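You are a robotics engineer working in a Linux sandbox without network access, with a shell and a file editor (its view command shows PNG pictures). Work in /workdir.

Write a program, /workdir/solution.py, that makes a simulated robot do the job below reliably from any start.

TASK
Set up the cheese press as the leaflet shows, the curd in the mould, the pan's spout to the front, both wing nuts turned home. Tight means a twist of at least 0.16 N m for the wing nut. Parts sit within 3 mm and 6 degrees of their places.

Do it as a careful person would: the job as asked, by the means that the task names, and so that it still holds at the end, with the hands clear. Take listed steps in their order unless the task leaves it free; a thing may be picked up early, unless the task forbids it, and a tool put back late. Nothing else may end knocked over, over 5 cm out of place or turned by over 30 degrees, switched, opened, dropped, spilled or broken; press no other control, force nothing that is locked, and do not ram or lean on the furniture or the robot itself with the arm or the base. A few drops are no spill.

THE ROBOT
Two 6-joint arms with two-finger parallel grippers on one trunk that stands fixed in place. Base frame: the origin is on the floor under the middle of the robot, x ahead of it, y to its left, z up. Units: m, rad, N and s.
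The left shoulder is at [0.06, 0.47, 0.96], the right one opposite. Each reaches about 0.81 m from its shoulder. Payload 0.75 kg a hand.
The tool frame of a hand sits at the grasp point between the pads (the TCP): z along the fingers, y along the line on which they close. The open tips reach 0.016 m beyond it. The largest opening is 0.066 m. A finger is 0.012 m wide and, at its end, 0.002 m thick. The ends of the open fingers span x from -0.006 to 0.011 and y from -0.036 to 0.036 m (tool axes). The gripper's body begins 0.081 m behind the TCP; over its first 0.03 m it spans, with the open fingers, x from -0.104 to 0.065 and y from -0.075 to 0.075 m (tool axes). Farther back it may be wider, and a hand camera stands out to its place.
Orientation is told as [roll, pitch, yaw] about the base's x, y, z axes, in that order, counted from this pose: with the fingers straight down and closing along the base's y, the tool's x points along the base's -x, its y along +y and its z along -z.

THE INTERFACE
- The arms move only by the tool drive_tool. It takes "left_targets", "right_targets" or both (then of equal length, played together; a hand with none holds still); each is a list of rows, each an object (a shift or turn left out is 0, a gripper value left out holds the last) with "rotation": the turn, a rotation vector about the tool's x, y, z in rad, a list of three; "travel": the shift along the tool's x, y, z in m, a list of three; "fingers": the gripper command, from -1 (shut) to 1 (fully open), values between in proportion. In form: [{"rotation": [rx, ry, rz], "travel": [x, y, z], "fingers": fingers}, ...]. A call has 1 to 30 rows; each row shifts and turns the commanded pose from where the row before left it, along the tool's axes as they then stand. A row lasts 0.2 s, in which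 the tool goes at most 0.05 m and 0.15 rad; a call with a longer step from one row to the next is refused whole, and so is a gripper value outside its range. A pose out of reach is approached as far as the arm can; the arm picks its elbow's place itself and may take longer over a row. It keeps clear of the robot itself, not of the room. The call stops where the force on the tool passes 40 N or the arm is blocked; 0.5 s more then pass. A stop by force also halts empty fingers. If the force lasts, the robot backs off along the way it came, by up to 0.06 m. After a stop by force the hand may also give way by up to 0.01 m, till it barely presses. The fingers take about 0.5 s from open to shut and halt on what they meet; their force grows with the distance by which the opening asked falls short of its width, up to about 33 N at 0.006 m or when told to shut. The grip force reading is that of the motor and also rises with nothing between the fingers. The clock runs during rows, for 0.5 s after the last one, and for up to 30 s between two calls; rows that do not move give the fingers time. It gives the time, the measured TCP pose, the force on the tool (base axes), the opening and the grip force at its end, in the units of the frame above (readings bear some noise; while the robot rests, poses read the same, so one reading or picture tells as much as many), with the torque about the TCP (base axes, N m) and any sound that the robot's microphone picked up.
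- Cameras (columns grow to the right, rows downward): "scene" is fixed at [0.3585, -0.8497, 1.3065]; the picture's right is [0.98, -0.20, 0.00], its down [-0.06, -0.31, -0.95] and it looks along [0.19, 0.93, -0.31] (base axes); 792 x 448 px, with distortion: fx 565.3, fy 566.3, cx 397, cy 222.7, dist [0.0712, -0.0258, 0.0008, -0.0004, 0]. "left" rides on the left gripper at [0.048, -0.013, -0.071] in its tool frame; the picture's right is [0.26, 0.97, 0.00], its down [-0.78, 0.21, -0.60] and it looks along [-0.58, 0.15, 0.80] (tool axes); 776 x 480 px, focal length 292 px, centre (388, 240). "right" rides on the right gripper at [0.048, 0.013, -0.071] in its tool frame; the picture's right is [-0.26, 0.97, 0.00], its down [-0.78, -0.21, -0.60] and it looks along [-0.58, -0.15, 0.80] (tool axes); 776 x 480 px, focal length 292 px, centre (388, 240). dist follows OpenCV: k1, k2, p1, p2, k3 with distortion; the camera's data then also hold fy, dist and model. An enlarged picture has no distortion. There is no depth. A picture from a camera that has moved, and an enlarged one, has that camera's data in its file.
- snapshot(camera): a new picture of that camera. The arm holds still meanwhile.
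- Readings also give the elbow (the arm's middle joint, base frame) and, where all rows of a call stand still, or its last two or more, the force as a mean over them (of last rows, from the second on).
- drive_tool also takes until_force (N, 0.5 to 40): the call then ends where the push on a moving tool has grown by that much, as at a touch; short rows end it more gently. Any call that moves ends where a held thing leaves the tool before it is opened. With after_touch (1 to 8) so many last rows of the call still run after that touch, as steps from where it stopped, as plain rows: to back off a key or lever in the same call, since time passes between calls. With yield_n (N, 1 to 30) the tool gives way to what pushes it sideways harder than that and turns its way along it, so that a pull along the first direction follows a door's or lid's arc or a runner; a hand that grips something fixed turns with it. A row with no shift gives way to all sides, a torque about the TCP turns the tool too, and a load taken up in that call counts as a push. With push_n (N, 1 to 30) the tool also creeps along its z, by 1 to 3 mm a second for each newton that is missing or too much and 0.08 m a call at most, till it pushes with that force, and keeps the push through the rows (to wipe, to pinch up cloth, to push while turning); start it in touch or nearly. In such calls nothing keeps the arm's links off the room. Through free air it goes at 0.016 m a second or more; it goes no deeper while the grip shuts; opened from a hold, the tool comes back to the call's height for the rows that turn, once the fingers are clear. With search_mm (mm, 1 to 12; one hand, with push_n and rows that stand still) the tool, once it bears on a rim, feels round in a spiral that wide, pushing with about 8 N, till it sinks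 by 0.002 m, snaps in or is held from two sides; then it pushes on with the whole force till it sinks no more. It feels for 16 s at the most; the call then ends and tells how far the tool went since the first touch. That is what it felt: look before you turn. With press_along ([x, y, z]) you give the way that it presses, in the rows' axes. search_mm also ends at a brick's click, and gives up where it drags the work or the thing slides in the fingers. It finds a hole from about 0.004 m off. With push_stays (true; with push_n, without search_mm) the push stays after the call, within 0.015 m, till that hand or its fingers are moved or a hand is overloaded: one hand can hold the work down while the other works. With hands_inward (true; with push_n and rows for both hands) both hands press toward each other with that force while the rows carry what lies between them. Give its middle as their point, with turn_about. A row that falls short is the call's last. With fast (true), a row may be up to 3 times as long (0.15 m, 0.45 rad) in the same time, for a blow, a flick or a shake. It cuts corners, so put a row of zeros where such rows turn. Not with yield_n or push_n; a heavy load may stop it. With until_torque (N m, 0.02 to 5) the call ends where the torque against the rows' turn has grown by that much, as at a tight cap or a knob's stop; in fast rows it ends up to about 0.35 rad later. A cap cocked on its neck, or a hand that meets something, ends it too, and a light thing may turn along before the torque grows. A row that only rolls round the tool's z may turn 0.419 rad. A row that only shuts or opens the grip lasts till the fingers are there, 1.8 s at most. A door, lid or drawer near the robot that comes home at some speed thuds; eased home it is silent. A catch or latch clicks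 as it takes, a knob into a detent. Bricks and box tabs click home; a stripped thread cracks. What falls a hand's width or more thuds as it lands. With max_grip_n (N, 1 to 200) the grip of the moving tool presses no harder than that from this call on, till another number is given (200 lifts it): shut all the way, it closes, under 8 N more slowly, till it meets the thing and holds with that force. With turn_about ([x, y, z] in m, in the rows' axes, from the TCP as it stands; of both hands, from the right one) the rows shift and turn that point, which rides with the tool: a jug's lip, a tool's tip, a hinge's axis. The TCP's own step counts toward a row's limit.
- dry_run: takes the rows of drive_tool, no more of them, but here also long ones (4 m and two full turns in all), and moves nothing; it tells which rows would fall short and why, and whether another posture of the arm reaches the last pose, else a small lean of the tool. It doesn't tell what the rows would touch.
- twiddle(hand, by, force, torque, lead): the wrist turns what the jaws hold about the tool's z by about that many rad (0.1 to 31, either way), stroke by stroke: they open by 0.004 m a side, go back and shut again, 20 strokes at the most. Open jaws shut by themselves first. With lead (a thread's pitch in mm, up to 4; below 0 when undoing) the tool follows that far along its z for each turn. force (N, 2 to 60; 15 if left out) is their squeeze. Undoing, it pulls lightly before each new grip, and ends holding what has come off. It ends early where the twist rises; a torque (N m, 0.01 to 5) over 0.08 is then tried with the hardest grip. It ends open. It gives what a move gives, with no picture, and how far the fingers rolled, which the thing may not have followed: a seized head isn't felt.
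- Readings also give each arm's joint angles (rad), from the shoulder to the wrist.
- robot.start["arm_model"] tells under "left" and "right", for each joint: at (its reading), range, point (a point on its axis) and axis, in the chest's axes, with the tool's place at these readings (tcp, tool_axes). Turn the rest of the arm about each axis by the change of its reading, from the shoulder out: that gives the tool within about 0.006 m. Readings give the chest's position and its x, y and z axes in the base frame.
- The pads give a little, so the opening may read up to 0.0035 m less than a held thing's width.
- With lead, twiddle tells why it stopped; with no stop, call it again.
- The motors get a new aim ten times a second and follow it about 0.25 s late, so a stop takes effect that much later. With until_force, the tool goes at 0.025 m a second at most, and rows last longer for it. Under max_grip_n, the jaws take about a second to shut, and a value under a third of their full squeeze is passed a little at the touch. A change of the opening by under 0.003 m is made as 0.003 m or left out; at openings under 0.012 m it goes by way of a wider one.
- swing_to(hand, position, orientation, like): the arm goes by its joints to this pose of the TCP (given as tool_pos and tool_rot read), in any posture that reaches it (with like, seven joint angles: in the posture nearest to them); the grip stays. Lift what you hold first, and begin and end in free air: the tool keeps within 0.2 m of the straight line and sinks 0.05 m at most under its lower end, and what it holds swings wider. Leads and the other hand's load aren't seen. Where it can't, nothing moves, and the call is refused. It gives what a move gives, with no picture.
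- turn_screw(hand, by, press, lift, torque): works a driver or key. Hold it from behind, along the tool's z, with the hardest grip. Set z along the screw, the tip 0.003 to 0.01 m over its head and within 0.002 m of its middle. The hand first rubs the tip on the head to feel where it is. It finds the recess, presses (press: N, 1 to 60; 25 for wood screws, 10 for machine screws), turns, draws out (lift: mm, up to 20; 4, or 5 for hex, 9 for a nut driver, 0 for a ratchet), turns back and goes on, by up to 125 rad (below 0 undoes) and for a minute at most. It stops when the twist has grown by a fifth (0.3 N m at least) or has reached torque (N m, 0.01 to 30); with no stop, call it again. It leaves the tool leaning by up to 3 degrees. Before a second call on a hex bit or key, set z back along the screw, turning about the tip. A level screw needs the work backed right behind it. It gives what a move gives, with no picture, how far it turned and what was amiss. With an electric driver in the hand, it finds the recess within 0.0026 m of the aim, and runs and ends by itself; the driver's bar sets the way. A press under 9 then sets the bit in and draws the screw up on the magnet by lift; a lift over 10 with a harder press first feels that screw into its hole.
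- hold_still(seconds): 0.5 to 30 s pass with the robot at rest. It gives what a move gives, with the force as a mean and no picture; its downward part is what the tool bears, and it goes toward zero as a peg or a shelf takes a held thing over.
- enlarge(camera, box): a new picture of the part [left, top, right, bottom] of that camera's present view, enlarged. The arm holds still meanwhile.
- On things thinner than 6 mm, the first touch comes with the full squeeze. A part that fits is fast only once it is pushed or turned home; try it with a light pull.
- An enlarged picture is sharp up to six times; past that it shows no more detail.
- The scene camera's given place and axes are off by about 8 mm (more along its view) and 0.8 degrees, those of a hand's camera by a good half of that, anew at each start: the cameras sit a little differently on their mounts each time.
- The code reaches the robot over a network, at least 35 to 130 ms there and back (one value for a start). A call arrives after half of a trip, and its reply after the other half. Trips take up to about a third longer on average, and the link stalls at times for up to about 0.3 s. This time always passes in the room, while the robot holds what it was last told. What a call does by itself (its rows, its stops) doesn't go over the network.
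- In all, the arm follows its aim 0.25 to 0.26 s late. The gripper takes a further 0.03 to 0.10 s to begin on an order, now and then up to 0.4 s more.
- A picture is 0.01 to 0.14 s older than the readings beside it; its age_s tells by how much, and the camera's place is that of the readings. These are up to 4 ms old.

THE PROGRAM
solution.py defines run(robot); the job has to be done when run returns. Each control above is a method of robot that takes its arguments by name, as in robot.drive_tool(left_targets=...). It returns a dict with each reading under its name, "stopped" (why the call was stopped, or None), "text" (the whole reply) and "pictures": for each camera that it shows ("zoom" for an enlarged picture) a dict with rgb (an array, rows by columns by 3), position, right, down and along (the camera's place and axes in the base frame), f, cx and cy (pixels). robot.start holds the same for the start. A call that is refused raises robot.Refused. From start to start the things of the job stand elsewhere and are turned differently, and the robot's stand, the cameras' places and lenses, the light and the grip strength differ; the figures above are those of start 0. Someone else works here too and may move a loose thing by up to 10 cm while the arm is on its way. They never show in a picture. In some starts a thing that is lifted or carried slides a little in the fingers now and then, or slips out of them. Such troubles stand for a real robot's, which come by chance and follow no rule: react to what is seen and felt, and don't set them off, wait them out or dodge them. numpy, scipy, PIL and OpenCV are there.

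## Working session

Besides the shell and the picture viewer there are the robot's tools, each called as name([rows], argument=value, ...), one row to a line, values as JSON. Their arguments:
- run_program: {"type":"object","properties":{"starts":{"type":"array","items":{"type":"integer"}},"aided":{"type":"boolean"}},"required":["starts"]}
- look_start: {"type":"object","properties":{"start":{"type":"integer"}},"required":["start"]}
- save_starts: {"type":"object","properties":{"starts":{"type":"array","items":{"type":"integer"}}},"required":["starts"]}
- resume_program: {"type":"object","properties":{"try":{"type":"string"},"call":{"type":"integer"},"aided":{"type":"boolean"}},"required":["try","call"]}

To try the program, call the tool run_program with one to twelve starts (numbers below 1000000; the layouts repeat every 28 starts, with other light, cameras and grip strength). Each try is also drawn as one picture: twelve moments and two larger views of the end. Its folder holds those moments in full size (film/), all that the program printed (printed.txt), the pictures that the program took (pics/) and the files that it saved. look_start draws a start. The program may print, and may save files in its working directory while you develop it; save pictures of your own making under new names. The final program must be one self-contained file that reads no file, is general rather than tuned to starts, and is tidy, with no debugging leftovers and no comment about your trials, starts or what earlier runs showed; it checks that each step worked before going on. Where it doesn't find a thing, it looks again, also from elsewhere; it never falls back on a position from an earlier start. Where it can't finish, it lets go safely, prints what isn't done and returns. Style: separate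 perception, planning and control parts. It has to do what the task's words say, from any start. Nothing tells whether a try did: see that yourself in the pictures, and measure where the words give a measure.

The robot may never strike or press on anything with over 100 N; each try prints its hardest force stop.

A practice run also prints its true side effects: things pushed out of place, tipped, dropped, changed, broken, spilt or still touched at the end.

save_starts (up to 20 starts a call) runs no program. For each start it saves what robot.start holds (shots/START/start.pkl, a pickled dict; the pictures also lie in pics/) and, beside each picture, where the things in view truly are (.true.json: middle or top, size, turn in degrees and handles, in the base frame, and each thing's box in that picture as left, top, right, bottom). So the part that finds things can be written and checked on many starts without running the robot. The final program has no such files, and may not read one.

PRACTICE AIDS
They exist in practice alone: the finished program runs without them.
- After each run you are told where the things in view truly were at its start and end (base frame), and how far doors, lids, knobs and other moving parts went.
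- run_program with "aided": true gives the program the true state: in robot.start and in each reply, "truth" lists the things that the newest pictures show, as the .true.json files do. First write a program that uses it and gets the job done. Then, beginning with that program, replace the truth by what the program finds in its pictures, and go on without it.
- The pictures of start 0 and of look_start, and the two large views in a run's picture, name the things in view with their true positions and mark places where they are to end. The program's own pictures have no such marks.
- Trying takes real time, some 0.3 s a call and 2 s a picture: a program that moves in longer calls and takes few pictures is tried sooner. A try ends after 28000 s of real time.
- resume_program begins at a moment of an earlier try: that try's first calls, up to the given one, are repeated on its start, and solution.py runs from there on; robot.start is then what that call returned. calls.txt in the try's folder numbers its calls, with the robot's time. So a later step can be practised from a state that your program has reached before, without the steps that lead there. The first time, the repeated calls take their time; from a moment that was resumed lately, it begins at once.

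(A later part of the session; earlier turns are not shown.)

```bash
cd /workdir && python3 lg.py 030_start0 -b | cut -c1-130 | grep -v line_up; grep -h FEEL runs/030_start0/log.txt | cut -d'|' -f2 | cut -c1-260
```

```text
#363 t536 r4 fit step9:washer
#389 t587 r93 run left washer off [-23.5 -256.4 -180.6]
#400 t601 r127 HOVER 0 0 TRUE (-0.1 -0.2) z 240.0 tilt 0 yaw -17
#401 t608 r145 FEEL 3 5 6.8s moved [1.7 -0.44 -33.82] F [-0.5 0.8 0.5] | left joints allow a turn about the tool's z of: [2.967, -
#402 t608 r147 AFTER off [0.98 0.04 -5.51] TRUE (0.2 1.8) z 206.0 tilt 1 yaw -17
#408 t615 r162 HOVER 2 0 TRUE (0.3 2.8) z 238.0 tilt 0 yaw -17
#409 t625 r192 FEEL 3 5 10.6s moved [-0.35 -0.95 -32.04] F [1.9 -2.1 6 ] | left joints allow a turn about the tool's z of: [2.967,
#410 t625 r194 AFTER off [2 -0.78 -5.7 ] TRUE (0.2 1.8) z 206.0 tilt 1 yaw -16
#416 t632 r208 HOVER 3 90 TRUE (3.0 0.4) z 239.0 tilt 0 yaw -17
#417 t638 r224 FEEL 3 5 6.5s moved [0.08 -3.15 -33.04] F [-1.8 1.4 -1 ] | left joints allow a turn about the tool's z of: [2.967, 
#418 t638 r226 AFTER off [0.88 -0.16 -5.33] TRUE (0.2 1.8) z 206.0 tilt 2 yaw -17
#424 t645 r240 HOVER 3 180 TRUE (-0.4 -2.2) z 240.0 tilt 0 yaw -17
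#425 t655 r267 FEEL 3 5 9.8s moved [2.17 0.39 -33.96] F [-1.5 2.1 -2.1] | left joints allow a turn about the tool's z of: [3.142, 
#426 t655 r269 AFTER off [-0.46 0.03 -5.54] TRUE (-0.1 -0.2) z 206.0 tilt 1 yaw -16
#432 t662 r284 HOVER 4 270 TRUE (-4.1 0.3) z 240.0 tilt 0 yaw -17
#433 t682 r344 FEEL 3 5 20.3s moved [2.13 4.24 -33.74] F [-2.4 0.6 -0.8] | left joints allow a turn about the tool's z of: [2.967,
#434 t682 r345 AFTER off [1.45 -0.18 -5.28] TRUE (0.2 1.8) z 206.0 tilt 2 yaw -17
#439 t687 r358 HOVER 2 45 TRUE (2.2 1.5) z 239.0 tilt 0 yaw -16
#440 t708 r420 FEEL 3 5 20.5s moved [-1.56 -0.63 -34.18] F [10 -5.1 10.2] | left joints allow a turn about the tool's z of: [2.967
#441 t708 r423 AFTER off [0.14 0.75 -6.42] TRUE (1.0 -1.0) z 205.0 tilt 2 yaw -16
#458 t725 r460 HOVER 0 0 TRUE (-1.0 0.9) z 238.0 tilt 0 yaw -16
#459 t745 r523 FEEL 3 5 20.1s moved [0.86 -0.14 -32.69] F [-3.7 5.1 10.2] | left joints allow a turn about the tool's z of: [3.142
#460 t745 r525 AFTER off [1.85 -1.09 -6.26] TRUE (-0.8 1.9) z 205.0 tilt 2 yaw -15
#462 t748 r535 check_seat left washer off [0 0 0]
#463 t748 r537 fit step10:washer
#492 t800 r600 run left washer off [-54.9 -115.9 -181.5]
#503 t813 r623 HOVER 0 0 TRUE (0.0 -0.8) z 236.0 tilt 0 yaw -75
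#504 t819 r637 FEEL 3 5 6.0s moved [-0.03 -0.42 -30.36] F [-1.8 1.1 -0.6] | left joints allow a turn about the tool's z of: [3.142
#505 t819 r638 AFTER off [0.55 -0.33 -4.91] TRUE (0.0 0.9) z 206.0 tilt 0 yaw -74
#512 t826 r651 HOVER 2 0 TRUE (-0.1 1.9) z 239.0 tilt 0 yaw -74
#513 t846 r703 FEEL 3 5 20.0s moved [-1.8 -0.29 -33.92] F [-7.4 3.7 7.6] | left joints allow a turn about the tool's z of: [3.142,
#514 t846 r705 AFTER off [0.82 -1.32 -5.87] TRUE (-0.1 1.9) z 205.0 tilt 2 yaw -75
#527 t858 r731 HOVER 3 90 TRUE (-3.9 -1.3) z 238.0 tilt 0 yaw -75
#528 t864 r744 FEEL 3 5 6.0s moved [1.09 -3.85 -31.82] F [-2.5 2.1 -1.4] | left joints allow a turn about the tool's z of: [3.142,
#529 t864 r746 AFTER off [0.56 -1.23 -4.71] TRUE (-0.1 0.2) z 206.0 tilt 1 yaw -76
#536 t872 r766 HOVER 3 180 TRUE (-0.7 -2.9) z 237.0 tilt 0 yaw -75
#537 t878 r783 FEEL 3 5 6.5s moved [2.05 -0 -31.28] F [-1 -0.2 1.9] | left joints allow a turn about the tool's z of: [3.142, -2.7
#538 t878 r785 AFTER off [0.02 -0.75 -5.24] TRUE (-1.0 -0.9) z 206.0 tilt 1 yaw -75
#544 t885 r799 HOVER 4 270 TRUE (3.0 -0.4) z 238.0 tilt 0 yaw -75
#545 t904 r852 FEEL 3 5 18.3s moved [2.5 -0.59 -3.81] F [-8.2 5.2 2.5] | left joints allow a turn about the tool's z of: [3.142, -
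#546 t904 r855 AFTER off [2.82 -5.28 23.8 ] TRUE (3.6 2.7) z 235.0 tilt 1 yaw -76
#551 t908 r869 HOVER 2 45 TRUE (-2.2 0.9) z 239.0 tilt 0 yaw -75
#552 t916 r893 FEEL 3 5 7.8s moved [-0.68 -1.81 -33.03] F [-2.5 3.3 -0.3] | left joints allow a turn about the tool's z of: [3.142
#553 t916 r896 AFTER off [0.47 -1.59 -4.84] TRUE (-0.1 0.2) z 206.0 tilt 1 yaw -76
#558 t922 r910 HOVER 0 0 TRUE (-1.9 -1.1) z 238.0 tilt 0 yaw -75
#559 t942 r970 FEEL 3 5 19.6s moved [0.75 -2.08 -33.33] F [-8.8 7 5.7] | left joints allow a turn about the tool's z of: [3.142, -
#560 t942 r972 AFTER off [0.84 -1.63 -6.18] TRUE (-0.1 0.2) z 205.0 tilt 2 yaw -76
#562 t946 r978 check_seat left washer off [0 0 0]
#563 t946 r980 !! check_seat Trouble the washer does not sit right
#563 t946 r980 fit step10:washer
#572 t955 r997 run left washer off [0.6 -2 37.6]
#582 t966 r1018 HOVER 0 0 TRUE (-1.1 0.1) z 239.0 tilt 0 yaw -76
#583 t988 r1076 FEEL 3 5 22.2s moved [-4.2 -2.16 -34.01] F [-6.8 2.8 3.2] | left joints allow a turn about the tool's z of: [2.967
#584 t988 r1078 AFTER off [-3.76 -2.43 -5.88] TRUE (-1.0 0.7) z 205.0 tilt 2 yaw -80
#594 t999 r1098 HOVER 2 0 TRUE (-4.8 4.6) z 239.0 tilt 0 yaw -76
#595 t1018 r1146 FEEL 3 5 18.9s moved [-3.07 -3.47 -31.97] F [-1.3 -1.7 6.5] | left joints allow a turn about the tool's z of: [3.
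#596 t1018 r1148 AFTER off [-1.55 -4.25 -4.62] TRUE (-0.2 1.2) z 207.0 tilt 1 yaw -78
#612 t1034 r1182 HOVER 3 90 TRUE (-7.5 2.2) z 240.0 tilt 0 yaw -76
#613 t1052 r1237 FEEL 3 5 17.9s moved [1.62 0.98 -5.11] F [-7.9 5.5 1.2] | left joints allow a turn about the tool's z of: [3.142,
#614 t1052 r1238 AFTER off [1.16 3.78 23.37] TRUE (-8.6 3.1) z 234.0 tilt 2 yaw -77
#619 t1057 r1253 HOVER 3 180 TRUE (-4.1 -0.3) z 239.0 tilt 0 yaw -76
#620 t1069 r1291 FEEL 3 5 12.2s moved [0.91 -4.2 -33.36] F [-2.7 2.2 0.2] | left joints allow a turn about the tool's z of: [3.142
#621 t1069 r1293 AFTER off [-2.23 -4.35 -4.89] TRUE (-0.2 1.2) z 206.0 tilt 0 yaw -77
#625 t1074 r1304 HOVER 4 270 TRUE (-0.5 3.2) z 238.0 tilt 0 yaw -76
#626 t1081 r1323 FEEL 3 5 7.4s moved [-1.98 -0.35 -31.71] F [-1.2 0.8 -0.2] | left joints allow a turn about the tool's z of: [3.1
#627 t1081 r1325 AFTER off [-2.13 -4.32 -4.82] TRUE (-0.2 1.2) z 206.0 tilt 1 yaw -76
#635 t1090 r1344 HOVER 2 45 TRUE (-5.8 4.5) z 239.0 tilt 0 yaw -76
#636 t1108 r1398 FEEL 3 5 18.0s moved [7.67 -1.24 -4.37] F [-5.7 3.3 7.7] | left joints allow a turn about the tool's z of: [3.142
#637 t1108 r1400 AFTER off [9.43 -0.44 23.78] TRUE (-5.9 12.5) z 234.0 tilt 3 yaw -77
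#642 t1113 r1414 HOVER 0 0 TRUE (-5.6 3.5) z 238.0 tilt 0 yaw -76
#643 t1131 r1458 FEEL 3 5 18.0s moved [-7.23 -3.3 -4.11] F [1.1 2.5 0.8] | left joints allow a turn about the tool's z of: [3.142,
#644 t1131 r1460 AFTER off [-6.34 -2.88 23.03] TRUE (-0.7 -2.9) z 233.0 tilt 3 yaw -75
#646 t1134 r1463 check_seat left washer off [0 0 0]
#647 t1134 r1465 !! check_seat Trouble the washer does not sit right
#647 t1134 r1465 fit step10:washer
#659 t1146 r1483 run left washer off [-3.4 -2 41.4]
#670 t1159 r1509 HOVER 0 0 TRUE (-0.1 0.2) z 243.0 tilt 0 yaw -67
#671 t1180 r1569 FEEL 3 5 20.6s moved [-1.88 -2.11 -37.37] F [-7.2 1 9.1] | left joints allow a turn about the tool's z of: [3.142
#672 t1180 r1570 AFTER off [-2.15 -3.44 -7.01] TRUE (0.0 2.5) z 206.0 tilt 2 yaw -76
#681 t1190 r1596 HOVER 2 0 TRUE (-4.5 2.6) z 240.0 tilt 0 yaw -74
#682 t1208 r1648 FEEL 3 5 18.2s moved [8.43 -1.62 -4.83] F [-2.8 1.4 10 ] | left joints allow a turn about the tool's z of: [3.142
#683 t1208 r1650 AFTER off [11.47 -3.15 22.19] TRUE (-3.8 11.8) z 235.0 tilt 2 yaw -75
#689 t1214 r1666 HOVER 3 90 TRUE (-7.2 0.2) z 240.0 tilt 0 yaw -74
#690 t1232 r1715 FEEL 3 5 18.3s moved [7.68 -2.85 -5.45] F [-1.6 -0.4 12.6] | left joints allow a turn about the tool's z of: [3.1
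#691 t1232 r1716 AFTER off [8.6 -1.63 21.87] TRUE (-5.3 8.6) z 234.0 tilt 2 yaw -75
#698 t1240 r1733 HOVER 3 180 TRUE (-5.8 -2.6) z 239.0 tilt 5 yaw -74
#699 t1250 r1758 FEEL 3 5 10.1s moved [1.55 -6.37 -33.83] F [0.6 -1.7 1.7] | left joints allow a turn about the tool's z of: [3.31
#700 t1250 r1759 AFTER off [-2 -4.72 -4.37] TRUE (0.0 -0.8) z 205.0 tilt 6 yaw -75
#706 t1256 r1772 HOVER 4 270 TRUE (-0.2 1.2) z 238.0 tilt 0 yaw -75
#707 t1265 r1794 FEEL 3 5 8.5s moved [-2.32 0.95 -31.89] F [2.4 -2.5 1.3] | left joints allow a turn about the tool's z of: [3.316
#708 t1265 r1796 AFTER off [-2.15 -4.71 -6.51] TRUE (-1.0 -0.9) z 206.0 tilt 0 yaw -75
#717 t1274 r1816 HOVER 2 45 TRUE (-6.3 1.4) z 239.0 tilt 0 yaw -75
#718 t1292 r1865 FEEL 3 5 18.2s moved [-3.91 2.1 -4.63] F [0.5 -3.7 10.9] | left joints allow a turn about the tool's z of: [3.142
#719 t1292 r1867 AFTER off [-2.04 2.94 22.85] TRUE (-6.9 -1.8) z 234.0 tilt 2 yaw -76
#723 t1296 r1877 HOVER 0 0 TRUE (-5.1 -0.5) z 240.0 tilt 0 yaw -75
#724 t1309 r1914 FEEL 3 5 13.4s moved [0.2 -4.69 -33.26] F [1.1 -2.2 3.7] | left joints allow a turn about the tool's z of: [3.316
#725 t1309 r1916 AFTER off [-0.85 -4.16 -5.39] TRUE (-0.1 0.2) z 206.0 tilt 0 yaw -75
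#727 t1312 r1920 check_seat left washer off [0 0 0]
#728 t1312 r1921 !! check_seat Trouble the washer does not sit right
#728 t1312 r1921 fit step10:washer
#731 t1315 r1925 !! take Lost the washer was lost from sight
#731 t1315 r1925 find_again washer[466 65 1157] t2
#741 t1339 r1959 look_round 
#780 t1420 r2079 fit191 washer v2 sup 0.08 d [-0.32 0.81 -2.54] [-2.1 0.6 0.4]
#784 t1426 r2087 fit192 washer v2 sup 0.09 d [6.08 -1.93 0.74] [1.9 -3.5 -0.6]
#788 t1434 r2098 fit193 washer v2 sup 0.10 d [-0.54 -3.19 0.66] [1.7 -5.8 -0.7]
#788 t1434 r2098 !! find_again Trouble no place to look from
#788 t1434 r2098 Traceback (most recent call last):
#788 t1434 r2098 end
 left joints allow a turn about the tool's z of: [2.967, -2.967] the left tool went since the first touch: [0.0, 0.0008, -0.0274] stopped in row 3 (left hand): it sank and bears again, or is held from two sides; the commanded pose is now the measured one
 left joints allow a turn about the tool's z of: [2.967, -2.967] the left tool went since the first touch: [-0.0023, 0.0003, -0.0289] stopped in row 3 (left hand): it sank and bears again, or is held from two sides; the commanded pose is now the measured one
 left joints allow a turn about the tool's z of: [2.967, -2.967] the left tool went since the first touch: [0.0007, -0.003, -0.0287] stopped in row 3 (left hand): it sank and bears again, or is held from two sides; the commanded pose is now the measured one
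 left joints allow a turn about the tool's z of: [3.142, -2.967] the left tool went since the first touch: [0.0017, 0.0005, -0.0289] stopped in row 3 (left hand): it sank and bears again, or is held from two sides; the commanded pose is now the measured one
 left joints allow a turn about the tool's z of: [2.967, -2.967] the left tool went since the first touch: [0.0011, 0.0056, -0.0286] stopped in row 3 (left hand): it sank and bears again, or is held from two sides; the commanded pose is now the measured one
 left joints allow a turn about the tool's z of: [2.967, -2.967] the left tool went since the first touch: [-0.0015, 0.0012, -0.0011]
 left joints allow a turn about the tool's z of: [3.142, -2.967] the left tool went since the first touch: [0.0008, 0.0, -0.0008]
 left joints allow a turn about the tool's z of: [3.142, -2.793] the left tool went since the first touch: [-0.0009, 0.0007, -0.0146] stopped in row 3 (left hand): it sank and bears again, or is held from two sides; the commanded pose is now the measured one
 left joints allow a turn about the tool's z of: [3.142, -2.793] the left tool went since the first touch: [-0.0011, -0.0005, -0.0011]
 left joints allow a turn about the tool's z of: [3.142, -2.793] the left tool went since the first touch: [-0.0001, -0.0024, -0.0287] stopped in row 3 (left hand): it sank and bears again, or is held from two sides; the commanded pose is now the measured one
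 left joints allow a turn about the tool's z of: [3.142, -2.793] the left tool went since the first touch: [0.0022, -0.0001, -0.0282] stopped in row 3 (left hand): it sank and bears again, or is held from two sides; the commanded pose is now the measured one
 left joints allow a turn about the tool's z of: [3.142, -2.967] the left tool went since the first touch: [0.0013, 0.0008, -0.0003]
 left joints allow a turn about the tool's z of: [3.142, -2.793] the left tool went since the first touch: [-0.0012, -0.0003, -0.0284] stopped in row 3 (left hand): it sank and bears again, or is held from two sides; the commanded pose is now the measured one
 left joints allow a turn about the tool's z of: [3.142, -2.793] the left tool went since the first touch: [0.0, -0.0003, -0.0013]
 left joints allow a turn about the tool's z of: [2.967, -2.967] the left tool went since the first touch: [-0.004, 0.0001, -0.001]
 left joints allow a turn about the tool's z of: [3.142, -2.967] the left tool went since the first touch: [-0.0034, -0.0026, -0.0283]
 left joints allow a turn about the tool's z of: [3.142, -2.967] the left tool went since the first touch: [-0.0002, 0.0032, -0.0003]
 left joints allow a turn about the tool's z of: [3.142, -2.793] the left tool went since the first touch: [-0.0001, -0.003, -0.0286] stopped in row 3 (left hand): it sank and bears again, or is held from two sides; the commanded pose is now the measured one
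 left joints allow a turn about the tool's z of: [3.142, -2.793] the left tool went since the first touch: [-0.0025, 0.0001, -0.0287] stopped in row 3 (left hand): it sank and bears again, or is held from two sides; the commanded pose is now the measured one
 left joints allow a turn about the tool's z of: [3.142, -2.967] the left tool went since the first touch: [0.0061, 0.0001, -0.0001]
 left joints allow a turn about the tool's z of: [3.142, -2.793] the left tool went since the first touch: [-0.0065, -0.0034, -0.0012]
 left joints allow a turn about the tool's z of: [3.142, -2.967] the left tool went since the first touch: [-0.0024, -0.0015, -0.0006]
 left joints allow a turn about the tool's z of: [3.142, -2.793] the left tool went since the first touch: [0.0067, -0.0005, -0.0001]
 left joints allow a turn about the tool's z of: [3.142, -2.793] the left tool went since the first touch: [0.006, -0.001, -0.0001]
 left joints allow a turn about the tool's z of: [3.316, -2.618] the left tool went since the first touch: [0.0017, -0.0042, -0.0276] stopped in row 3 (left hand): it sank and bears again, or is held from two sides; the commanded pose is now the measured one
 left joints allow a turn about the tool's z of: [3.316, -2.793] the left tool went since the first touch: [-0.0031, 0.0027, -0.0287] stopped in row 3 (left hand): it sank and bears again, or is held from two sides; the commanded pose is now the measured one
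 left joints allow a turn about the tool's z of: [3.142, -2.793] the left tool went since the first touch: [-0.0035, 0.0017, -0.0005]
 left joints allow a turn about the tool's z of: [3.316, -2.793] the left tool went since the first touch: [-0.0018, -0.0027, -0.0289] stopped in row 3 (left hand): it sank and bears again, or is held from two sides; the commanded pose is now the measured one
```

```bash
cd /workdir && cat src/g_plan.py
```

```text
# ======================================================================================
# PLANNING
# ======================================================================================

CHANCE = np.random.default_rng(0)


# ---- Room for the hand, and postures that suit the arm ----------------------------------

@dataclass
class Probe:
    """A hand, with points all over it and its load, and the least margin that they have to keep."""
    shape: Shape
    points: np.ndarray
    least: float

    def margins(self, points):
        """The finger tips may come nearest to other things."""
        return np.maximum(np.minimum(0.1 * (FINGER_TIP[2] - points[..., 2]), 8 * MM), self.least)


@functools.lru_cache(64)
def hand_probe(opening):
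    shape = hand_shape(opening)
    tips = np.concatenate([blade.skin(4 * MM) for blade in shape.solids[:2]])
    return Probe(shape, np.concatenate([tips[tips[:, 2] > 0], *[blade.skin(10 * MM) for blade in shape.solids[:2]],
                                        *[solid.skin(22 * MM) for solid in shape.solids[2:]]]), 0.2 * MM)


def travel_probe(opening, load=None):
    """The hand with what it holds, all with one margin."""
    hand = hand_probe(round(opening, 3))
    points = hand.points[::2]
    if load:
        shape = load.thing.kind.shape
        points = np.r_[points, carry(load.pose, shape.skin(max(6 * MM, shape.radius / 8)))]
    return Probe(hand.shape, points, 15 * MM)


def tightness(margin, distance):
    """One where a margin is just kept, more where it is not."""
    return (margin + 3 * MM) / np.maximum(distance + 3 * MM, 1e-5)


class Room:
    """Everything that an arm has to keep clear of."""
    FAR, LIMB_RADIUS, LIMB_MARGIN = 0.06, 0.035, 0.012
    LIMB = np.outer(np.linspace(0, FOREARM, 11), Z)
    ROD_POINTS = np.stack(combinations([-ROD_X, ROD_X], [0], np.arange(ROD_TOP - 3 * MM, 0.04, -0.012)), 1)
    PEDESTAL = Lathe([(0, -100), (110, -100), (110, 60), (0, 60)])

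    def __init__(self, world, arms, without=(), more=()):
        self.world = world
        self.solids = [Placed(solid, pose) for shape, pose in [*world.bodies(without), *more] for solid in shape.solids]
        self.solids += [Placed(self.PEDESTAL, shift(arm.shoulder)) for arm in arms]
        self.rods = carry(world.base.pose, self.ROD_POINTS)
        self.bounds = np.array([(solid.corners.min(0) - self.FAR, solid.corners.max(0) + self.FAR) for solid in self.solids])

    def distance(self, points, floor=True):
        flat = points.reshape(-1, 3)
        x, y, z = flat.T.copy()
        nearest = np.minimum(self.world.room_behind(flat), 0.2)
        if floor:
            nearest = np.minimum(nearest, z - self.world.height)
        involved = ((self.bounds[:, 0] < flat.max(0)) & (self.bounds[:, 1] > flat.min(0))).all(1)
        for index in np.flatnonzero(involved):
            low, high = self.bounds[index]
            near = np.flatnonzero((z < high[2]) & (x > low[0]) & (x < high[0]) & (y > low[1]) & (y < high[1]))
            nearest[near] = np.minimum(nearest[near], self.solids[index].distance(flat[near]))
        return nearest.reshape(points.shape[:-1])

    def crowding(self, arm, postures, probe):
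        """For each posture the worst tightness. The thin rods are also held against the whole hand."""
        _, fore, _, tool = link_poses(arm.shoulder, postures)
        distance = self.distance(np.concatenate([carry(fore, self.LIMB), carry(tool, probe.points)], -2))
        limb, hand = np.split(distance, [len(self.LIMB)], -1)
        rods = carry(invert(tool), self.rods)
        near, gaps = (abs(rods - [0, 0, -0.09]) < 0.14).all(-1), np.ones(rods.shape[:-1])
        gaps[near] = probe.shape.distance(rods[near]) - 4 * MM
        return np.max([tightness(self.LIMB_MARGIN, limb - self.LIMB_RADIUS).max(-1),
                       tightness(probe.margins(probe.points), hand).max(-1), tightness(probe.margins(rods), gaps).max(-1)], 0)


def ramp(value, start, end):
    """Zero at the start, one at the end and infinite beyond."""
    share = (value - start) / (end - start)
    return np.where(share <= 1, np.maximum(share, 0) ** 2, np.inf)


def strain(q):
    """The cost of a posture: the arm is steered best away from its limits and from stretched joints."""
    slack = np.minimum(q - JOINT_RANGE[0], JOINT_RANGE[1] - q).min(-1)
    return (2 * ramp(q[..., 2], 1.1, 0.52) + ramp(q[..., 2], 2.3, 2.7) + ramp(q[..., 4], 0.6, 0.25)
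            + ramp(slack, 0.25, 0.06) + 0.5 * ramp(abs(q[..., 3]), 0.8, 2.1) + 0.02 * q[..., 5] ** 2)


def strain_along(postures):
    """The strain of a move through postures, which must not lie on both sides of a joint's gap."""
    return np.where(abs(np.diff(postures, axis=-2)).max((-1, -2)) < 1.2, strain(postures).max(-1), np.inf)


def cheapest_route(starts, ends, costs, true_cost):
    """A cheap route from the first node to the last, and its cost.

    The costs of the links are estimates; a link's true cost is asked for only when it is on the most promising route.
    The longer the search takes, the more readily it makes do with the best route that it knows.
    """
    usable = np.isfinite(costs)
    last = max(starts.max(), ends.max())
    graph = csr_matrix((costs[usable] + 1e-6, (starts[usable], ends[usable])), shape=(last + 1, last + 1))
    true_cost, best, least = functools.cache(true_cost), None, np.inf
    for rounds in range(1500):
        totals, before = dijkstra(graph, indices=0, return_predecessors=True)
        if least <= totals[last] * (1 + rounds / 400):
            break
        route = [last]
        while route[0]:
            route.insert(0, before[route[0]])
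        for link in itertools.pairwise(route):
            graph[link] = true_cost(*link) + 1e-6
        cost = sum(true_cost(*link) for link in itertools.pairwise(route))
        best, least = (route, cost) if cost < least else (best, least)
    return best, least


# ---- Paths ------------------------------------------------------------------------------

PARKED = np.array([-0.2, -0.8, 1.85, 0, 1.8, 0])


def waypoints(arm, start, goal):
    """Postures that may lie on a way between two others: round each of them, mixtures of both, and drawn in."""
    near = []
    up, back, home = combinations([0, 0.025, 0.06, 0.12, 0.2, 0.28], [0, 0.04, 0.1], [0, 0.06, 0.15])
    for end in (start, goal):
        tool = tool_pose(arm.shoulder, end)
        inward = unit((arm.shoulder - place_of(tool)) * [1, 1, 0])
        near.append(arm.posture(shift(np.outer(up, Z) + np.outer(home, inward) - np.outer(back, tool[:3, 2])) @ tool)[1:])
        near.append(end + CHANCE.normal([0, -0.3, 0, 0, 0, 0], [0.2, 0.2, 0.25, 0.3, 0.4, 0.5], (40, 6)))
    mixed = start + CHANCE.choice([0, 0.5, 1], (150, 6)) * (goal - start)
    mixed[:, 1:3] += CHANCE.uniform([-0.9, -0.4], [0, 0.5], (150, 2))
    mixed[100:, 3:5] = CHANCE.uniform([-1, 0.5], [1, 1.9], (50, 2))
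    drawn_in = [np.r_[end[0], PARKED[1:3], wrist[3:]] for end in (start, goal) for wrist in (end, PARKED)]
    postures = np.concatenate([*near, mixed, drawn_in, [PARKED * arm.mirror]])
    return postures[np.isfinite(strain(postures))]


def plan_path(room, arm, goal):
    """Postures through which the arm gets to a goal. Near its ends the path may be as tight as they are.

    A load is kept low and over the counter where that can be done.
    """
    world, probe = room.world, travel_probe(arm.opening, arm.load)
    nodes = np.concatenate([[arm.q], waypoints(arm, arm.q, goal), [goal]])
    crowding = room.crowding(arm, nodes, probe)
    tips, ends_room = place_of(tool_pose(arm.shoulder, nodes[[0, -1]])), 0.9 / crowding[[0, -1]] - 0.02
    reach = np.array([0.6, 0.6, 0.45, 0.2, 0.2, 0.08])
    lengths = cdist(nodes * reach, nodes * reach)

    def unease(postures, crowding):
        places = place_of(tool_pose(arm.shoulder, postures))
        away = cdist(places, tips)
        wanted, needed = (ends_room + 10 * away).min(1).clip(0.1, 1), (ends_room + 2 * away).min(1).clip(0.1, 0.6)
        costs = 3 * (crowding.clip(0.35, 1.5) - 0.35) + 100 * np.maximum(wanted - 1 / crowding, 0)
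        costs[1 / crowding < needed] = np.inf
        if arm.load:
            margin = (places[:, :2] - [world.front, world.side]).min(1)
            costs += 6 * (1 - margin / 0.06).clip(0, 2) + 3 * (places[:, 2] - world.height)
        return costs

    def true_cost(a, b):
        postures = np.linspace(nodes[a], nodes[b], 3 + int(lengths[a, b] / 0.012))[1:-1]
        for sample in (postures[::6], postures):
            costs = unease(sample, room.crowding(arm, sample, probe))
            if np.isinf(costs).any():
                break
        return 0.04 + lengths[a, b] * (1 + costs.mean())

    costs = unease(nodes, crowding)
    costs[[0, -1]] = costs[[0, -1]].clip(0, 2)
    starts, ends = combinations(np.arange(len(nodes) - 1), np.arange(1, len(nodes)))
    estimates = 0.04 + (lengths[starts, ends] + 1e-6) * (1.25 + 0.4 * (costs[starts] + costs[ends]))
    route, _ = cheapest_route(starts, ends, estimates, true_cost)
    if route is None:
        raise Trouble(f"no free way for the {arm.side} arm")
    return nodes[route[1:]]


def plan_view(room, arms, points, directions, distance):
    """The arm and posture from which an empty hand best sees some points, from about a distance and one of some directions."""
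    azimuth, lean, stretch = combinations(circle(24), np.arange(-75, 76, 15) * DEG, [1, 1.3, 1.7])
    hands, sight, options = leaning(azimuth, lean), unit(np.array([-0.3, 0, 1])), []
    for arm in arms:
        eyes = points.mean(0) - carry(hands, sight) * (distance * stretch)[:, None]
        postures = arm.posture(shift(eyes - carry(hands, place_of(arm.mount))) @ hands)
        askew = 1 + (carry(hands, sight) @ unit(np.atleast_2d(directions)).T).min(1)
        costs = strain(postures) + 6 * askew + stretch + 0.1 * norm(postures - arm.q, axis=1)
        options += [(cost, arm, q) for cost, q in zip(costs, postures) if np.isfinite(cost)]
    best, least = None, np.inf
    for cost, arm, q in sorted(options, key=lambda option: option[0]):
        if cost > least:
            break
        eye = place_of(tool_pose(arm.shoulder, q) @ arm.mount)
        cost += 6 * (np.min([solid.entry(eye, points - eye) for solid in room.solids], 0) < 0.97).mean()
        if cost < least and room.crowding(arm, q, travel_probe(FULL_OPENING)) < 0.5:
            best, least = (arm, q), cost
    if best is None:
        raise Trouble("no place to look from")
    return best


# ---- Grips ------------------------------------------------------------------------------

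FINGER_PLAY, CURD_GRIP = 14 * MM, 4
APPROACH = 45 * MM
LEANS, BACKHANDED = np.arange(-110, 111, 10) * DEG, np.array([-150, -135, -120, 120, 135, 150]) * DEG


@dataclass
class Grip:
    """The tool's pose in the frame of a thing, how wide the thing is there, and whether the thing is already held so."""
    tool: np.ndarray
    width: float
    cost: float = 0.0
    held: bool = False

    @property
    def opening(self):
        return round(min(self.width + FINGER_PLAY, FULL_OPENING), 3)


def pinches(x, y, z, width, depth, azimuth=0.0, leans=LEANS, cost=0.0):
    """Grips with level jaws on a point of a thing, the finger tips reaching some depth past it."""
    points = np.stack(np.broadcast_arrays(x, y, z + 0 * leans), 1) * MM
    tools = shift(points) @ leaning(azimuth, leans) @ shift(depth * MM * Z - FINGER_TIP)
    return [Grip(tool, width * MM, cost + 0.2 * lean ** 2) for tool, lean in zip(tools, leans)]


def wall_pinches(radius, z, width, depth, bearings, cost=0.0):
    return [grip for bearing in bearings for side in (-1, 1) for grip in pinches(
        radius * math.cos(bearing), radius * math.sin(bearing), z, width, depth, bearing + side * math.pi / 2,
        LEANS[abs(LEANS) < 1.1], cost)]


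GRIPS = {
    PAN: wall_pinches(58.2, 14, 3.6, 5, np.arange(-45, 226, 15) * DEG),
    GRID: wall_pinches(51, 25, 4, 5, [0]) + wall_pinches(42.8, 10.5, 4.4, 1, circle(24)[2:-1], cost=3),
    MOULD: wall_pinches(38, 69, 3.3, 6, [0]),
    CURD: pinches(0, 0, 47, 60, 5),
    FOLLOWER: pinches(0, 0, 22, 18, 5),
    PUSHER: pinches(0, 0, 38, 36, 6) + pinches(0, 0, 57, 12, 3, cost=1) + pinches(0, 0, 28, 36, 6, leans=BACKHANDED),
    BAR: [grip for x in (-30, 0, 30) for grip in pinches(x, 0, 14, 36, 6, cost=abs(x) / 40)],
    SPRING: pinches(0, 0, 20, 17.4, 5) + pinches(0, 0, 30, 17.4, 5, cost=0.2),
    WASHER: pinches(0, 0, 3, 28, 4) + pinches(0, 0, 0.4 + 5 * abs(np.sin(LEANS)) + 4 * np.cos(LEANS), 28, 4, cost=0.5),
    NUT: pinches(0, 0, 18.5, 46, 4, math.pi / 2) + pinches(0, 0, 18.5, 46, 2, math.pi / 2, cost=1)
    + pinches(0, 0, 18.5, 46, 4, math.pi / 2, BACKHANDED),
}


@functools.cache
def symmetries(kind):
    turns = turn(Z, circle(round(2 * math.pi / kind.period) if kind.period else 24))
    flipped = shift(kind.shape.centre) @ UPSIDE_DOWN @ shift(-kind.shape.centre)
    return np.concatenate([turns, turns @ flipped]) if kind.reversible else turns


@functools.cache
def grips_for(kind):
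    """The grips in which the open hand stays out of the thing itself, and the camera far enough off to see past it."""
    eyes = place_of(np.array([*CAMERA_MOUNT.values()]))
    return [grip for grip in GRIPS[kind] if kind.shape.distance(carry(grip.tool, eyes)).min() > 30 * MM
            and kind.shape.distance(carry(grip.tool, hand_probe(grip.opening).points)).min() > -0.5 * MM]


# ---- Carrying a thing to its place, if need be by way of the counter and the other hand ----

@dataclass
class Spot:
    """Where a thing is taken or let go, how far it travels up from there, and the cost of using the place.

    A spot with a giver lies in the air: there that arm hands the thing to the other.
    """
    pose: np.ndarray
    rise: float = 0.03
    cost: float = 0.0
    final: bool = False
    giver: "Arm" = None


@dataclass
class Visit:
    """A hand at a spot, with its grip as seen in the spot's frame."""
    arm: "Arm"
    spot: Spot
    grip: Grip
    cost: float


def visit_tools(spot, tools, steps=1):
    """The poses of a visit: the empty hand moves along its fingers, the loaded one straight up or down."""
    shares = np.linspace(0, 1, steps + 1)[:, None]
    tools = tools[..., None, :, :]
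    return np.concatenate([tools @ shift(-APPROACH * shares[:0:-1] * Z), shift(spot.rise * shares * Z) @ tools], -3)


def visit_strain(arm, spot, tools, floor):
    """The strain of visits; it ignores all obstacles but the floor."""
    costs = np.full(tools.shape[:-2], np.inf)
    likely = (abs(tools[..., 2, 1]) < 0.4) & (tools[..., 2, 2] < 0.4)
    likely &= norm(place_of(tools) - WRIST_TO_TCP * tools[..., :3, 2] - arm.shoulder, axis=-1) < 0.6
    if spot.giver:
        outward = np.sign(arm.shoulder[1])
        likely &= ((tools[..., 1, 3] - spot.pose[1, 3]) * outward > 0.025) & (tools[..., 1, 2] * outward < -0.55)
    likely[likely] = carry(tools[likely], HAND_CORNERS)[..., 2].min(-1) > floor
    if likely.any():
        costs[likely] = strain_along(arm.posture(visit_tools(spot, tools[likely])))
    return costs


def best_visit(room, arm, spot, kind, grip):
    """The best of the alike grips that a thing's symmetry offers at a spot, or None.

    A hold cannot be chosen any more, so it may do with less room, and its finger tips may touch down first.
    """
    variants = symmetries(kind) @ grip.tool
    costs = visit_strain(arm, spot, spot.pose @ variants, room.world.height)
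    steps, best = 2 + int(spot.rise / 0.025), None
    pose, limit = (shift(2.5 * MM * Z) @ spot.pose, 1.5) if grip.held else (spot.pose, 1.0)
    for index in np.argsort(costs)[:np.isfinite(costs).sum()]:
        if best and best.cost < costs[index] + 0.7:
            break
        postures = arm.posture(visit_tools(spot, pose @ variants[index], steps))
        crowding = room.crowding(arm, postures[:steps + 1], hand_probe(grip.opening)).max()
        if crowding < limit:
            crowding = max(crowding, room.crowding(arm, postures[steps:], hand_probe(grip.width)).max())
        cost = costs[index] + 2 * ramp(crowding, 0.4, limit)
        if cost < (best.cost if best else np.inf):
            best = Visit(arm, spot, Grip(variants[index], grip.width), cost)
    return best


def starting_spots(thing, rise):
    """Where a thing lies, and poses a little turned from that, into which the closing jaws would push it."""
    kind, spots = thing.kind, [Spot(thing.pose, rise)]
    axes = {BAR: 12 * thing.pose[:3, 0], NUT: 12 * thing.pose[:3, 2], GRID: 22 * Z, PUSHER: 20 * Z, SPRING: 20 * Z}
    if kind in axes:
        pivot = shift(carry(thing.pose @ GRIPS[kind][len(LEANS) // 2].tool, FINGER_TIP - 5 * MM * Z))
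        spots += [Spot(pivot @ turn(axes[kind], way * DEG) @ invert(pivot) @ thing.pose, rise, 2) for way in (-1, 1)]
    return spots


def stagings(world, thing, keep_out=(), rests=None):
    """Free and level places on and between the boards where a thing can be put down, most of them where both arms get."""
    kind, spots = thing.kind, []
    others = Room(world, [], [thing, *world.all(BOARD)], keep_out)
    skin = CHANCE.permutation(kind.shape.skin(kind.shape.radius / 5))[:60]
    farthest = np.max([board.corners[:, :2].max(0) for board in world.all(BOARD)], 0)
    for rest in rests or kind.rests:
        count = 8000 if kind.shape.radius > 0.05 else 2500
        poses = turn(Z, CHANCE.uniform(0, 2 * math.pi, count)) @ rest @ shift(-kind.shape.centre)
        poses[:, 0, 3] += world.front + CHANCE.uniform(0.02, CHANCE.choice([0.2, 0.42], count))
        poses[:, 1, 3] += CHANCE.normal(0, CHANCE.choice([0.1, 0.4], count))
        centres = carry(poses, kind.shape.centre)
        stand = centres[:, None] + (carry(poses, skin) - centres[:, None]) * (0.4 if kind is BAR else 1)
        stand += 6 * MM * unit((stand - centres[:, None]) * [1, 1, 0])
        grounds = world.ground(stand.reshape(-1, 3)).reshape(count, -1)
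        poses[:, 2, 3] += grounds[:, 0] - carry(poses[0], kind.shape.corners)[:, 2].min()
        margins = (stand[..., :2] - [world.front, world.side]).min((1, 2))
        chosen = (np.ptp(grounds, axis=1) < MM) & (margins > 0.012) & (centres[:, :2] < farthest).all(1)
        poses, margins = poses[chosen], margins[chosen]
        points = carry(poses, skin)
        level = world.ground(points.reshape(-1, 3)).reshape(len(poses), -1).max(1) < points[..., 2].min(1) + MM
        costs = ramp(others.distance(points, floor=False).min(1), 0.04, 0.012) + ramp(margins, 0.06, 0.012)
        costs += 2 * (rest is ON_ITS_SIDE and not kind.period)
        usable = level & np.isfinite(costs)
        spots += [Spot(pose, cost=cost) for pose, cost in zip(poses[usable], costs[usable])][:500]
    return [spots[index] for index in CHANCE.permutation(len(spots))]


def meeting_places(world, arms, thing):
    """Where else a thing can go from hand to hand: the long bar in the air, a small thing on top of the seated bar."""
    if thing.kind is not BAR:
        along, yaw = combinations([-0.05, -0.027, 0.027, 0.05], circle(12)[:6 if thing.kind.period else 1])
        poses = world.base.pose @ shift(np.outer(along, X) + BAR_TOP * Z) @ turn(Z, yaw)
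        return [Spot(pose, cost=3) for pose in poses if any(part.kind is BAR for part in world.press)]
    ahead, aside, up, yaw = combinations([0.04, 0.08, 0.13], [-0.12, -0.06, 0, 0.06, 0.12], [0.07, 0.14, 0.22, 0.29],
                                         np.array([70, 90, 110]) * DEG)
    poses = shift(np.stack([world.front + ahead, aside, world.height + up], 1)) @ turn(Z, yaw)
    gaps = Room(world, arms, [thing]).distance(carry(poses, thing.kind.shape.skin(0.012))).min(1)
    costs = 1 + 3 * up + ramp(gaps, 0.05, 0.025)
    return [Spot(pose, cost=cost, giver=arm) for pose, cost in zip(poses, costs) if np.isfinite(cost) for arm in arms]


LEG_COST = 4.0


class NoWay(Trouble):
    """No plan takes a thing to its goal."""


def plan_transfer(world, arms, thing, goals, rise=0.03):
    """The visits in which a thing is taken and put down, in turn, until it is at one of the goals.

    If an arm already holds the thing, the first visit is the one in which it is put down.
    """
    room, kind = Room(world, arms, [thing]), thing.kind
    holder = next((arm for arm in arms if arm.load), None)
    grips = grips_for(kind) + ([Grip(invert(holder.load.pose), holder.load.width, np.inf, True)] if holder else [])
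    variants = symmetries(kind) @ np.array([grip.tool for grip in grips])[:, None]
    hands = list(itertools.product(arms, grips))
    fees, sides = LEG_COST + np.array([grip.cost for _, grip in hands]), np.arange(len(hands)) // len(grips)

    starts = [] if holder else starting_spots(thing, rise)

    def solve(stops):
        """The nodes are the outset, the spots, the hands with each grip, and the end."""
        spots = [None, *starts, *stops]
        first_hand, end = len(spots), len(spots) + len(hands)
        visit = functools.cache(lambda spot, hand: best_visit(
            room, hands[hand - first_hand][0], spots[spot], kind, hands[hand - first_hand][1]))
        strains = np.array([np.concatenate([visit_strain(arm, spot, spot.pose @ variants, world.height).min(1)
                                            for arm in arms]) for spot in spots[1:]]) + 0.3
        spot_costs, finals = np.array([spot.cost for spot in spots[1:]]), np.array([spot.final for spot in spots[1:]])
        givers = np.array([arms.index(spot.giver) if spot.giver else -1 for spot in spots[1:]])
        at, by = np.nonzero(np.isfinite(strains))
        no_taking, no_putting = finals[at] | (givers[at] == sides[by]), (at < len(starts)) | (givers[at] == 1 - sides[by])
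        links = [(1 + at, first_hand + by, np.where(no_taking, np.inf, strains[at, by] + fees[by])),
                 (first_hand + by, 1 + at, np.where(no_putting, np.inf, strains[at, by] + spot_costs[at])),
                 *[([1 + index], [end], [0]) for index in np.flatnonzero(finals)],
                 *[([0], [1 + index], [spot.cost]) for index, spot in enumerate(starts)]]
        if holder:
            links.append(([0], [first_hand + (arms.index(holder) + 1) * len(grips) - 1], [0]))

        def true_cost(a, b):
            if a == 0 or b == end:
                return spots[b].cost if b < first_hand else 0
            found = visit(min(a, b), max(a, b))
            return found.cost + (fees[b - first_hand] if a < b else spots[b].cost) if found else np.inf

        route, cost = cheapest_route(*joined(links), true_cost)
        return route and [visit(*sorted(link)) for link in itertools.pairwise(route[1:-1])], cost

    visits, cost = solve(goals)
    if cost > (1 if holder else 2) * LEG_COST + 3:
        spots, meetings = stagings(world, thing), meeting_places(world, arms, thing)
        visits, cost = solve(goals + meetings + spots[:len(spots) * 8 // max(8, len(grips))])
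        if not visits:
            visits, cost = solve(goals + meetings + spots)
    if not visits:
        raise NoWay(f"no way to bring the {kind.name} to its place")
    return visits


def plan_sightings(room, arm, tool, points):
    """Two postures round a tool pose from which the camera sees some points past the fingers and their load."""
    bearing, away, up = combinations(circle(12), [0.025, 0.05, 0.09, 0.16], [0.005, 0.03, 0.07])
    offsets = turn(Z, bearing)[:, :3, 0] * away[:, None] + np.outer(up, Z)
    postures = np.r_[[arm.posture(tool)], arm.posture(shift(offsets) @ tool)]
    postures = postures[np.isfinite(strain(postures)) & (abs(postures - postures[0]).max(1) < 1)]
    crowding = room.crowding(arm, postures, travel_probe(arm.opening, arm.load))
    costs, sights = strain(postures) + 2 * ramp(crowding, 0.45, max(0.9, 1.01 * crowding[0])), []
    for index, place in enumerate(tool_pose(arm.shoulder, postures)):
        view = blank_view(place @ arm.mount)
        hiding = [(fingers_shape(arm.opening), place), (arm.load.thing.kind.shape, place @ arm.load.pose)]
        costs[index] += 8 * norm(place_of(place) - place_of(tool)) - 6 * math.sqrt(view.shows(points, hiding).mean())
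        sights.append(unit(points.mean(0) - view.eye))
    first = costs.argmin()
    second = (costs - 4 * norm(np.array(sights) - sights[first], axis=1).clip(0, 0.45)).argmin()
    return sorted(postures[[first, second]], key=lambda posture: norm(posture - arm.q))
```

View /workdir/runs/030_start0/film.png

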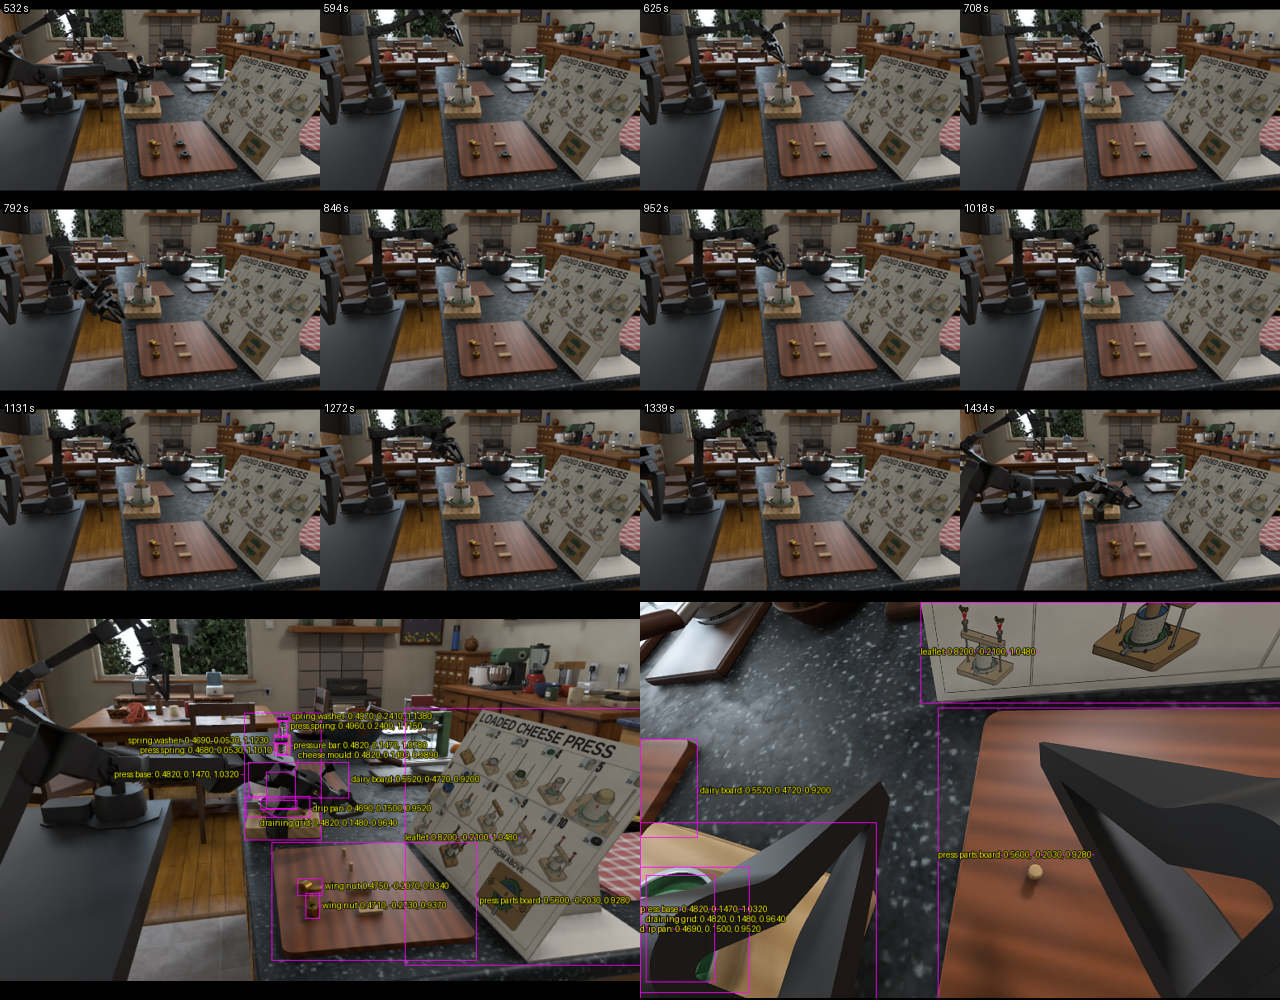

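```bash
cd /workdir && mkdir -p old/src_1500 && cp src/* old/src_1500/ && cat src/e_search.py && cat ed.py && cat src/d_calibration.py | head -60
```

```text
# ---- Finding things: colours say where to look, edges say what is there -----------------

# The mean and the spread of a material's log brightness, warmth and purple tint.
MATERIALS = {"dark": [(4.0, -0.03, -0.01), (0.35, 0.08, 0.03)], "board": [(4.35, 0.34, 0.07), (0.3, 0.1, 0.035)],
             "wood": [(4.95, 0.25, -0.06), (0.3, 0.06, 0.03)], "brass": [(4.4, 0.52, -0.23), (0.5, 0.13, 0.08)],
             "curd": [(5.2, 0.1, -0.07), (0.25, 0.045, 0.025)], "green": [(4.8, -0.07, -0.45), (0.3, 0.07, 0.1)],
             "blue": [(4.7, -0.45, -0.03), (0.3, 0.09, 0.04)], "pale": [(4.95, 0.01, 0.0), (0.4, 0.06, 0.025)]}


def material_odds(rgb):
    """How likely each pixel shows each material (0 to 255); the picture's greys set its white balance."""
    tone = np.log(cv2.GaussianBlur(np.float32(rgb), (0, 0), 1.3) + 8) @ np.float32([[0, 0.5, 0.5], [1, 0, -1], [0, -0.5, 0.5]])
    for _ in range(2):
        tone[..., 1:] -= np.median(tone[norm(tone[..., 1:], axis=-1) < 0.2][::20, 1:], axis=0)
    odds = np.array([(1 + np.square((tone - mean) / spread) @ np.float32([1 / 8] * 3)) ** -6
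                     for mean, spread in np.float32([*MATERIALS.values()])])
    odds = dict(zip(MATERIALS, odds / (odds.sum(0) + 1e-5)))
    grey = np.float32(rgb[..., 1])
    glitter = cv2.GaussianBlur(abs(grey - cv2.GaussianBlur(grey, (0, 0), 2)), (0, 0), 2)
    odds["coil"] = (odds["pale"] + odds["dark"]) * glitter ** 2 / (glitter ** 2 + 16 ** 2)
    return {material: np.uint8(255 * share) for material, share in odds.items()}


def best_views(shots, point, count):
    """The shots that show a point largest and most from above."""
    shown = [shot for shot in shots if shot.shows(point[None])[0]]
    return sorted(shown, key=lambda shot: -shot.focal * (shot.eye - point)[2] / norm(shot.eye - point) ** 2)[:count]


def stencil(shape, orientation, cell):
    """Weighs a shape's outline from above against a band round it."""
    half = math.ceil(shape.radius / cell) + 6
    spots = (np.indices((2 * half + 1,) * 2).reshape(2, -1).T - half) * cell
    rays = np.insert(spots, 2, -50, axis=1) @ orientation[:3, :3]
    inside = np.float32(np.isfinite(shape.entry(shape.centre + 50 * orientation[2, :3], rays))).reshape(2 * half + 1, -1)
    band = cv2.dilate(inside, np.ones((11, 11))) - cv2.dilate(inside, np.ones((3, 3)))
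    return inside / inside.sum() - band / band.sum()


class Survey:
    """What a number of shots agree to show of the workplace."""
    CELL, LOW = 2 * MM, 16 * MM

    def __init__(self, shots, height):
        self.shots, self.height, self.chart = shots, height, Chart(*WORKPLACE, self.CELL)
        self.odds = [material_odds(shot.rgb) for shot in shots]
        self.levels = {}

    def share(self, material, level=LOW):
        """The share of a material in the views of each spot on a level above the counter."""
        if level not in self.levels:
            votes, total = 0, 0.02
            for shot, odds in zip(self.shots, self.odds):
                pixels, steepness = self.chart.lookup(shot, self.height + level)
                weight = (steepness > 0.4) * steepness ** 4
                votes += weight * np.array([cv2.remap(layer, pixels, None, cv2.INTER_LINEAR) for layer in odds.values()])
                total += weight
            self.levels[level] = dict(zip(self.odds[0], votes / total / 255))
        return self.levels[level][material]

    def guesses(self, kind):
        """Likely poses of a thing by its colour and outline, with their scores."""
        coarse = math.ceil(kind.shape.radius / 0.045)
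        for rest in kind.rests:
            stature = np.ptp(carry(rest, kind.shape.corners)[:, 2])
            share = self.share(kind.material)
            if 0.036 < stature < 0.1:
                share = np.minimum(share, self.share(kind.material, round(stature, 2)))
            share = cv2.blur(share, (coarse, coarse))[::coarse, ::coarse]
            pattern = stencil(kind.shape, rest, coarse * self.CELL)
            period = 2 * math.pi if rest is ON_ITS_SIDE else kind.period
            yaws = np.arange(0, period + 1e-6, min(0.3, 0.012 / kind.shape.radius))
            scores = np.array([cv2.filter2D(share, -1, cv2.warpAffine(
                pattern, cv2.getRotationMatrix2D((len(pattern) // 2,) * 2, yaw / DEG, 1), pattern.shape)) for yaw in yaws])
            best = scores.max(0)
            for row, column in np.argwhere((best == cv2.dilate(best, np.ones((11, 11)))) & (best > 0.08)):
                pose = turn(Z, yaws[scores[:, row, column].argmax()]) @ rest @ shift(-kind.shape.centre)
                foot = self.height - carry(pose, kind.shape.corners)[:, 2].min()
                yield best[row, column], shift([*self.chart.spots[row * coarse, column * coarse], foot]) @ pose
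def sub(f,a,b):
    f='/workdir/'+f; s=open(f).read(); assert s.count(a)==1,(f,s.count(a),a[:80]); open(f,'w').write(s.replace(a,b))
def between(f,a,b,new):
    """replace from a up to (not including) b; b None = end of file"""
    f='/workdir/'+f; s=open(f).read(); assert s.count(a)==1,(f,s.count(a),a); i=s.index(a); j=len(s) if b is None else s.index(b,i+1); open(f,'w').write(s[:i]+new+s[j:])


# ---- Calibration: the cameras against the fingers, the joints against the counter's speckles ----

class Shot(View):
    """A picture of a hand camera, with the joint readings at which it was taken."""

    def __init__(self, picture, arm):
        super().__init__(picture, None)
        told = shift(picture["position"])
        axes = np.stack([picture["right"], picture["down"], picture["along"]], 1)
        told[:3, :3] = Rotation.from_matrix(axes).as_matrix()
        self.arm, self.opening = arm, arm.opening
        self.reading = joint_angles(arm.shoulder, told @ invert(CAMERA_MOUNT[arm.side]))
        self.calibrate()

    def calibrate(self):
        self.tool = tool_pose(self.arm.shoulder, self.reading + self.arm.offsets)
        self.pose = self.tool @ self.arm.mount
        self.blockers = [(fingers_shape(self.opening), self.tool)]

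    def free_of_fingers(self):
        mask = np.full(self.rgb.shape[:2], 255, np.uint8)
        for solid in fingers_shape(self.opening).solids:
            outline = self.project(carry(self.tool, solid.corners))[0].clip(-9000, 9000)
            cv2.fillConvexPoly(mask, cv2.convexHull(outline.astype(np.int32)), 0)
        return cv2.erode(mask, np.ones((7, 7), np.uint8))


def calibrate_camera(arm, shots):
    views = [shot.seen_from(shot.tool) for shot in shots]
    for view in views:
        view.blockers = []
    spread = np.r_[[4 * MM] * 3, [0.6 * DEG] * 3]
    fits = [fit_pose(views, FingerEdges(shots[0].opening), shift(guess * MM), spread,
                     np.array([6, 3, 1.5, 1, 0.5, 0.5]) * MM, pivot=arm.mount)
            for guess in np.r_[[[0, 0, 0]], 5 * np.eye(3), -5 * np.eye(3), np.outer([10, -10], arm.mount[:3, 2])]]
    fingers, support = max(fits, key=lambda fit: fit[1])
    arm.mount = invert(fingers) @ arm.mount
    return support


class Chart:
    """A level patch of the workplace as a picture from straight above."""

    def __init__(self, low, high, cell):
        self.low, self.cell = np.array(low, float), cell
        rows, columns = np.ceil((np.array(high) - low) / cell).astype(int)
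        self.spots = self.spot(np.stack(np.meshgrid(np.arange(columns), np.arange(rows)), -1))

    def spot(self, pixels):
        return self.low + np.asarray(pixels)[..., ::-1] * self.cell

    def pixel(self, spots):
        return ((np.asarray(spots)[..., :2] - self.low) / self.cell)[..., ::-1]

    def lookup(self, shot, height):
        """The shot's pixel for each spot on a level, and how steeply it is seen there (0: not at all)."""
        points = np.dstack([self.spots, np.full(self.spots.shape[:2], height)])
        pixels = shot.project(points)[0].astype(np.float32)
```

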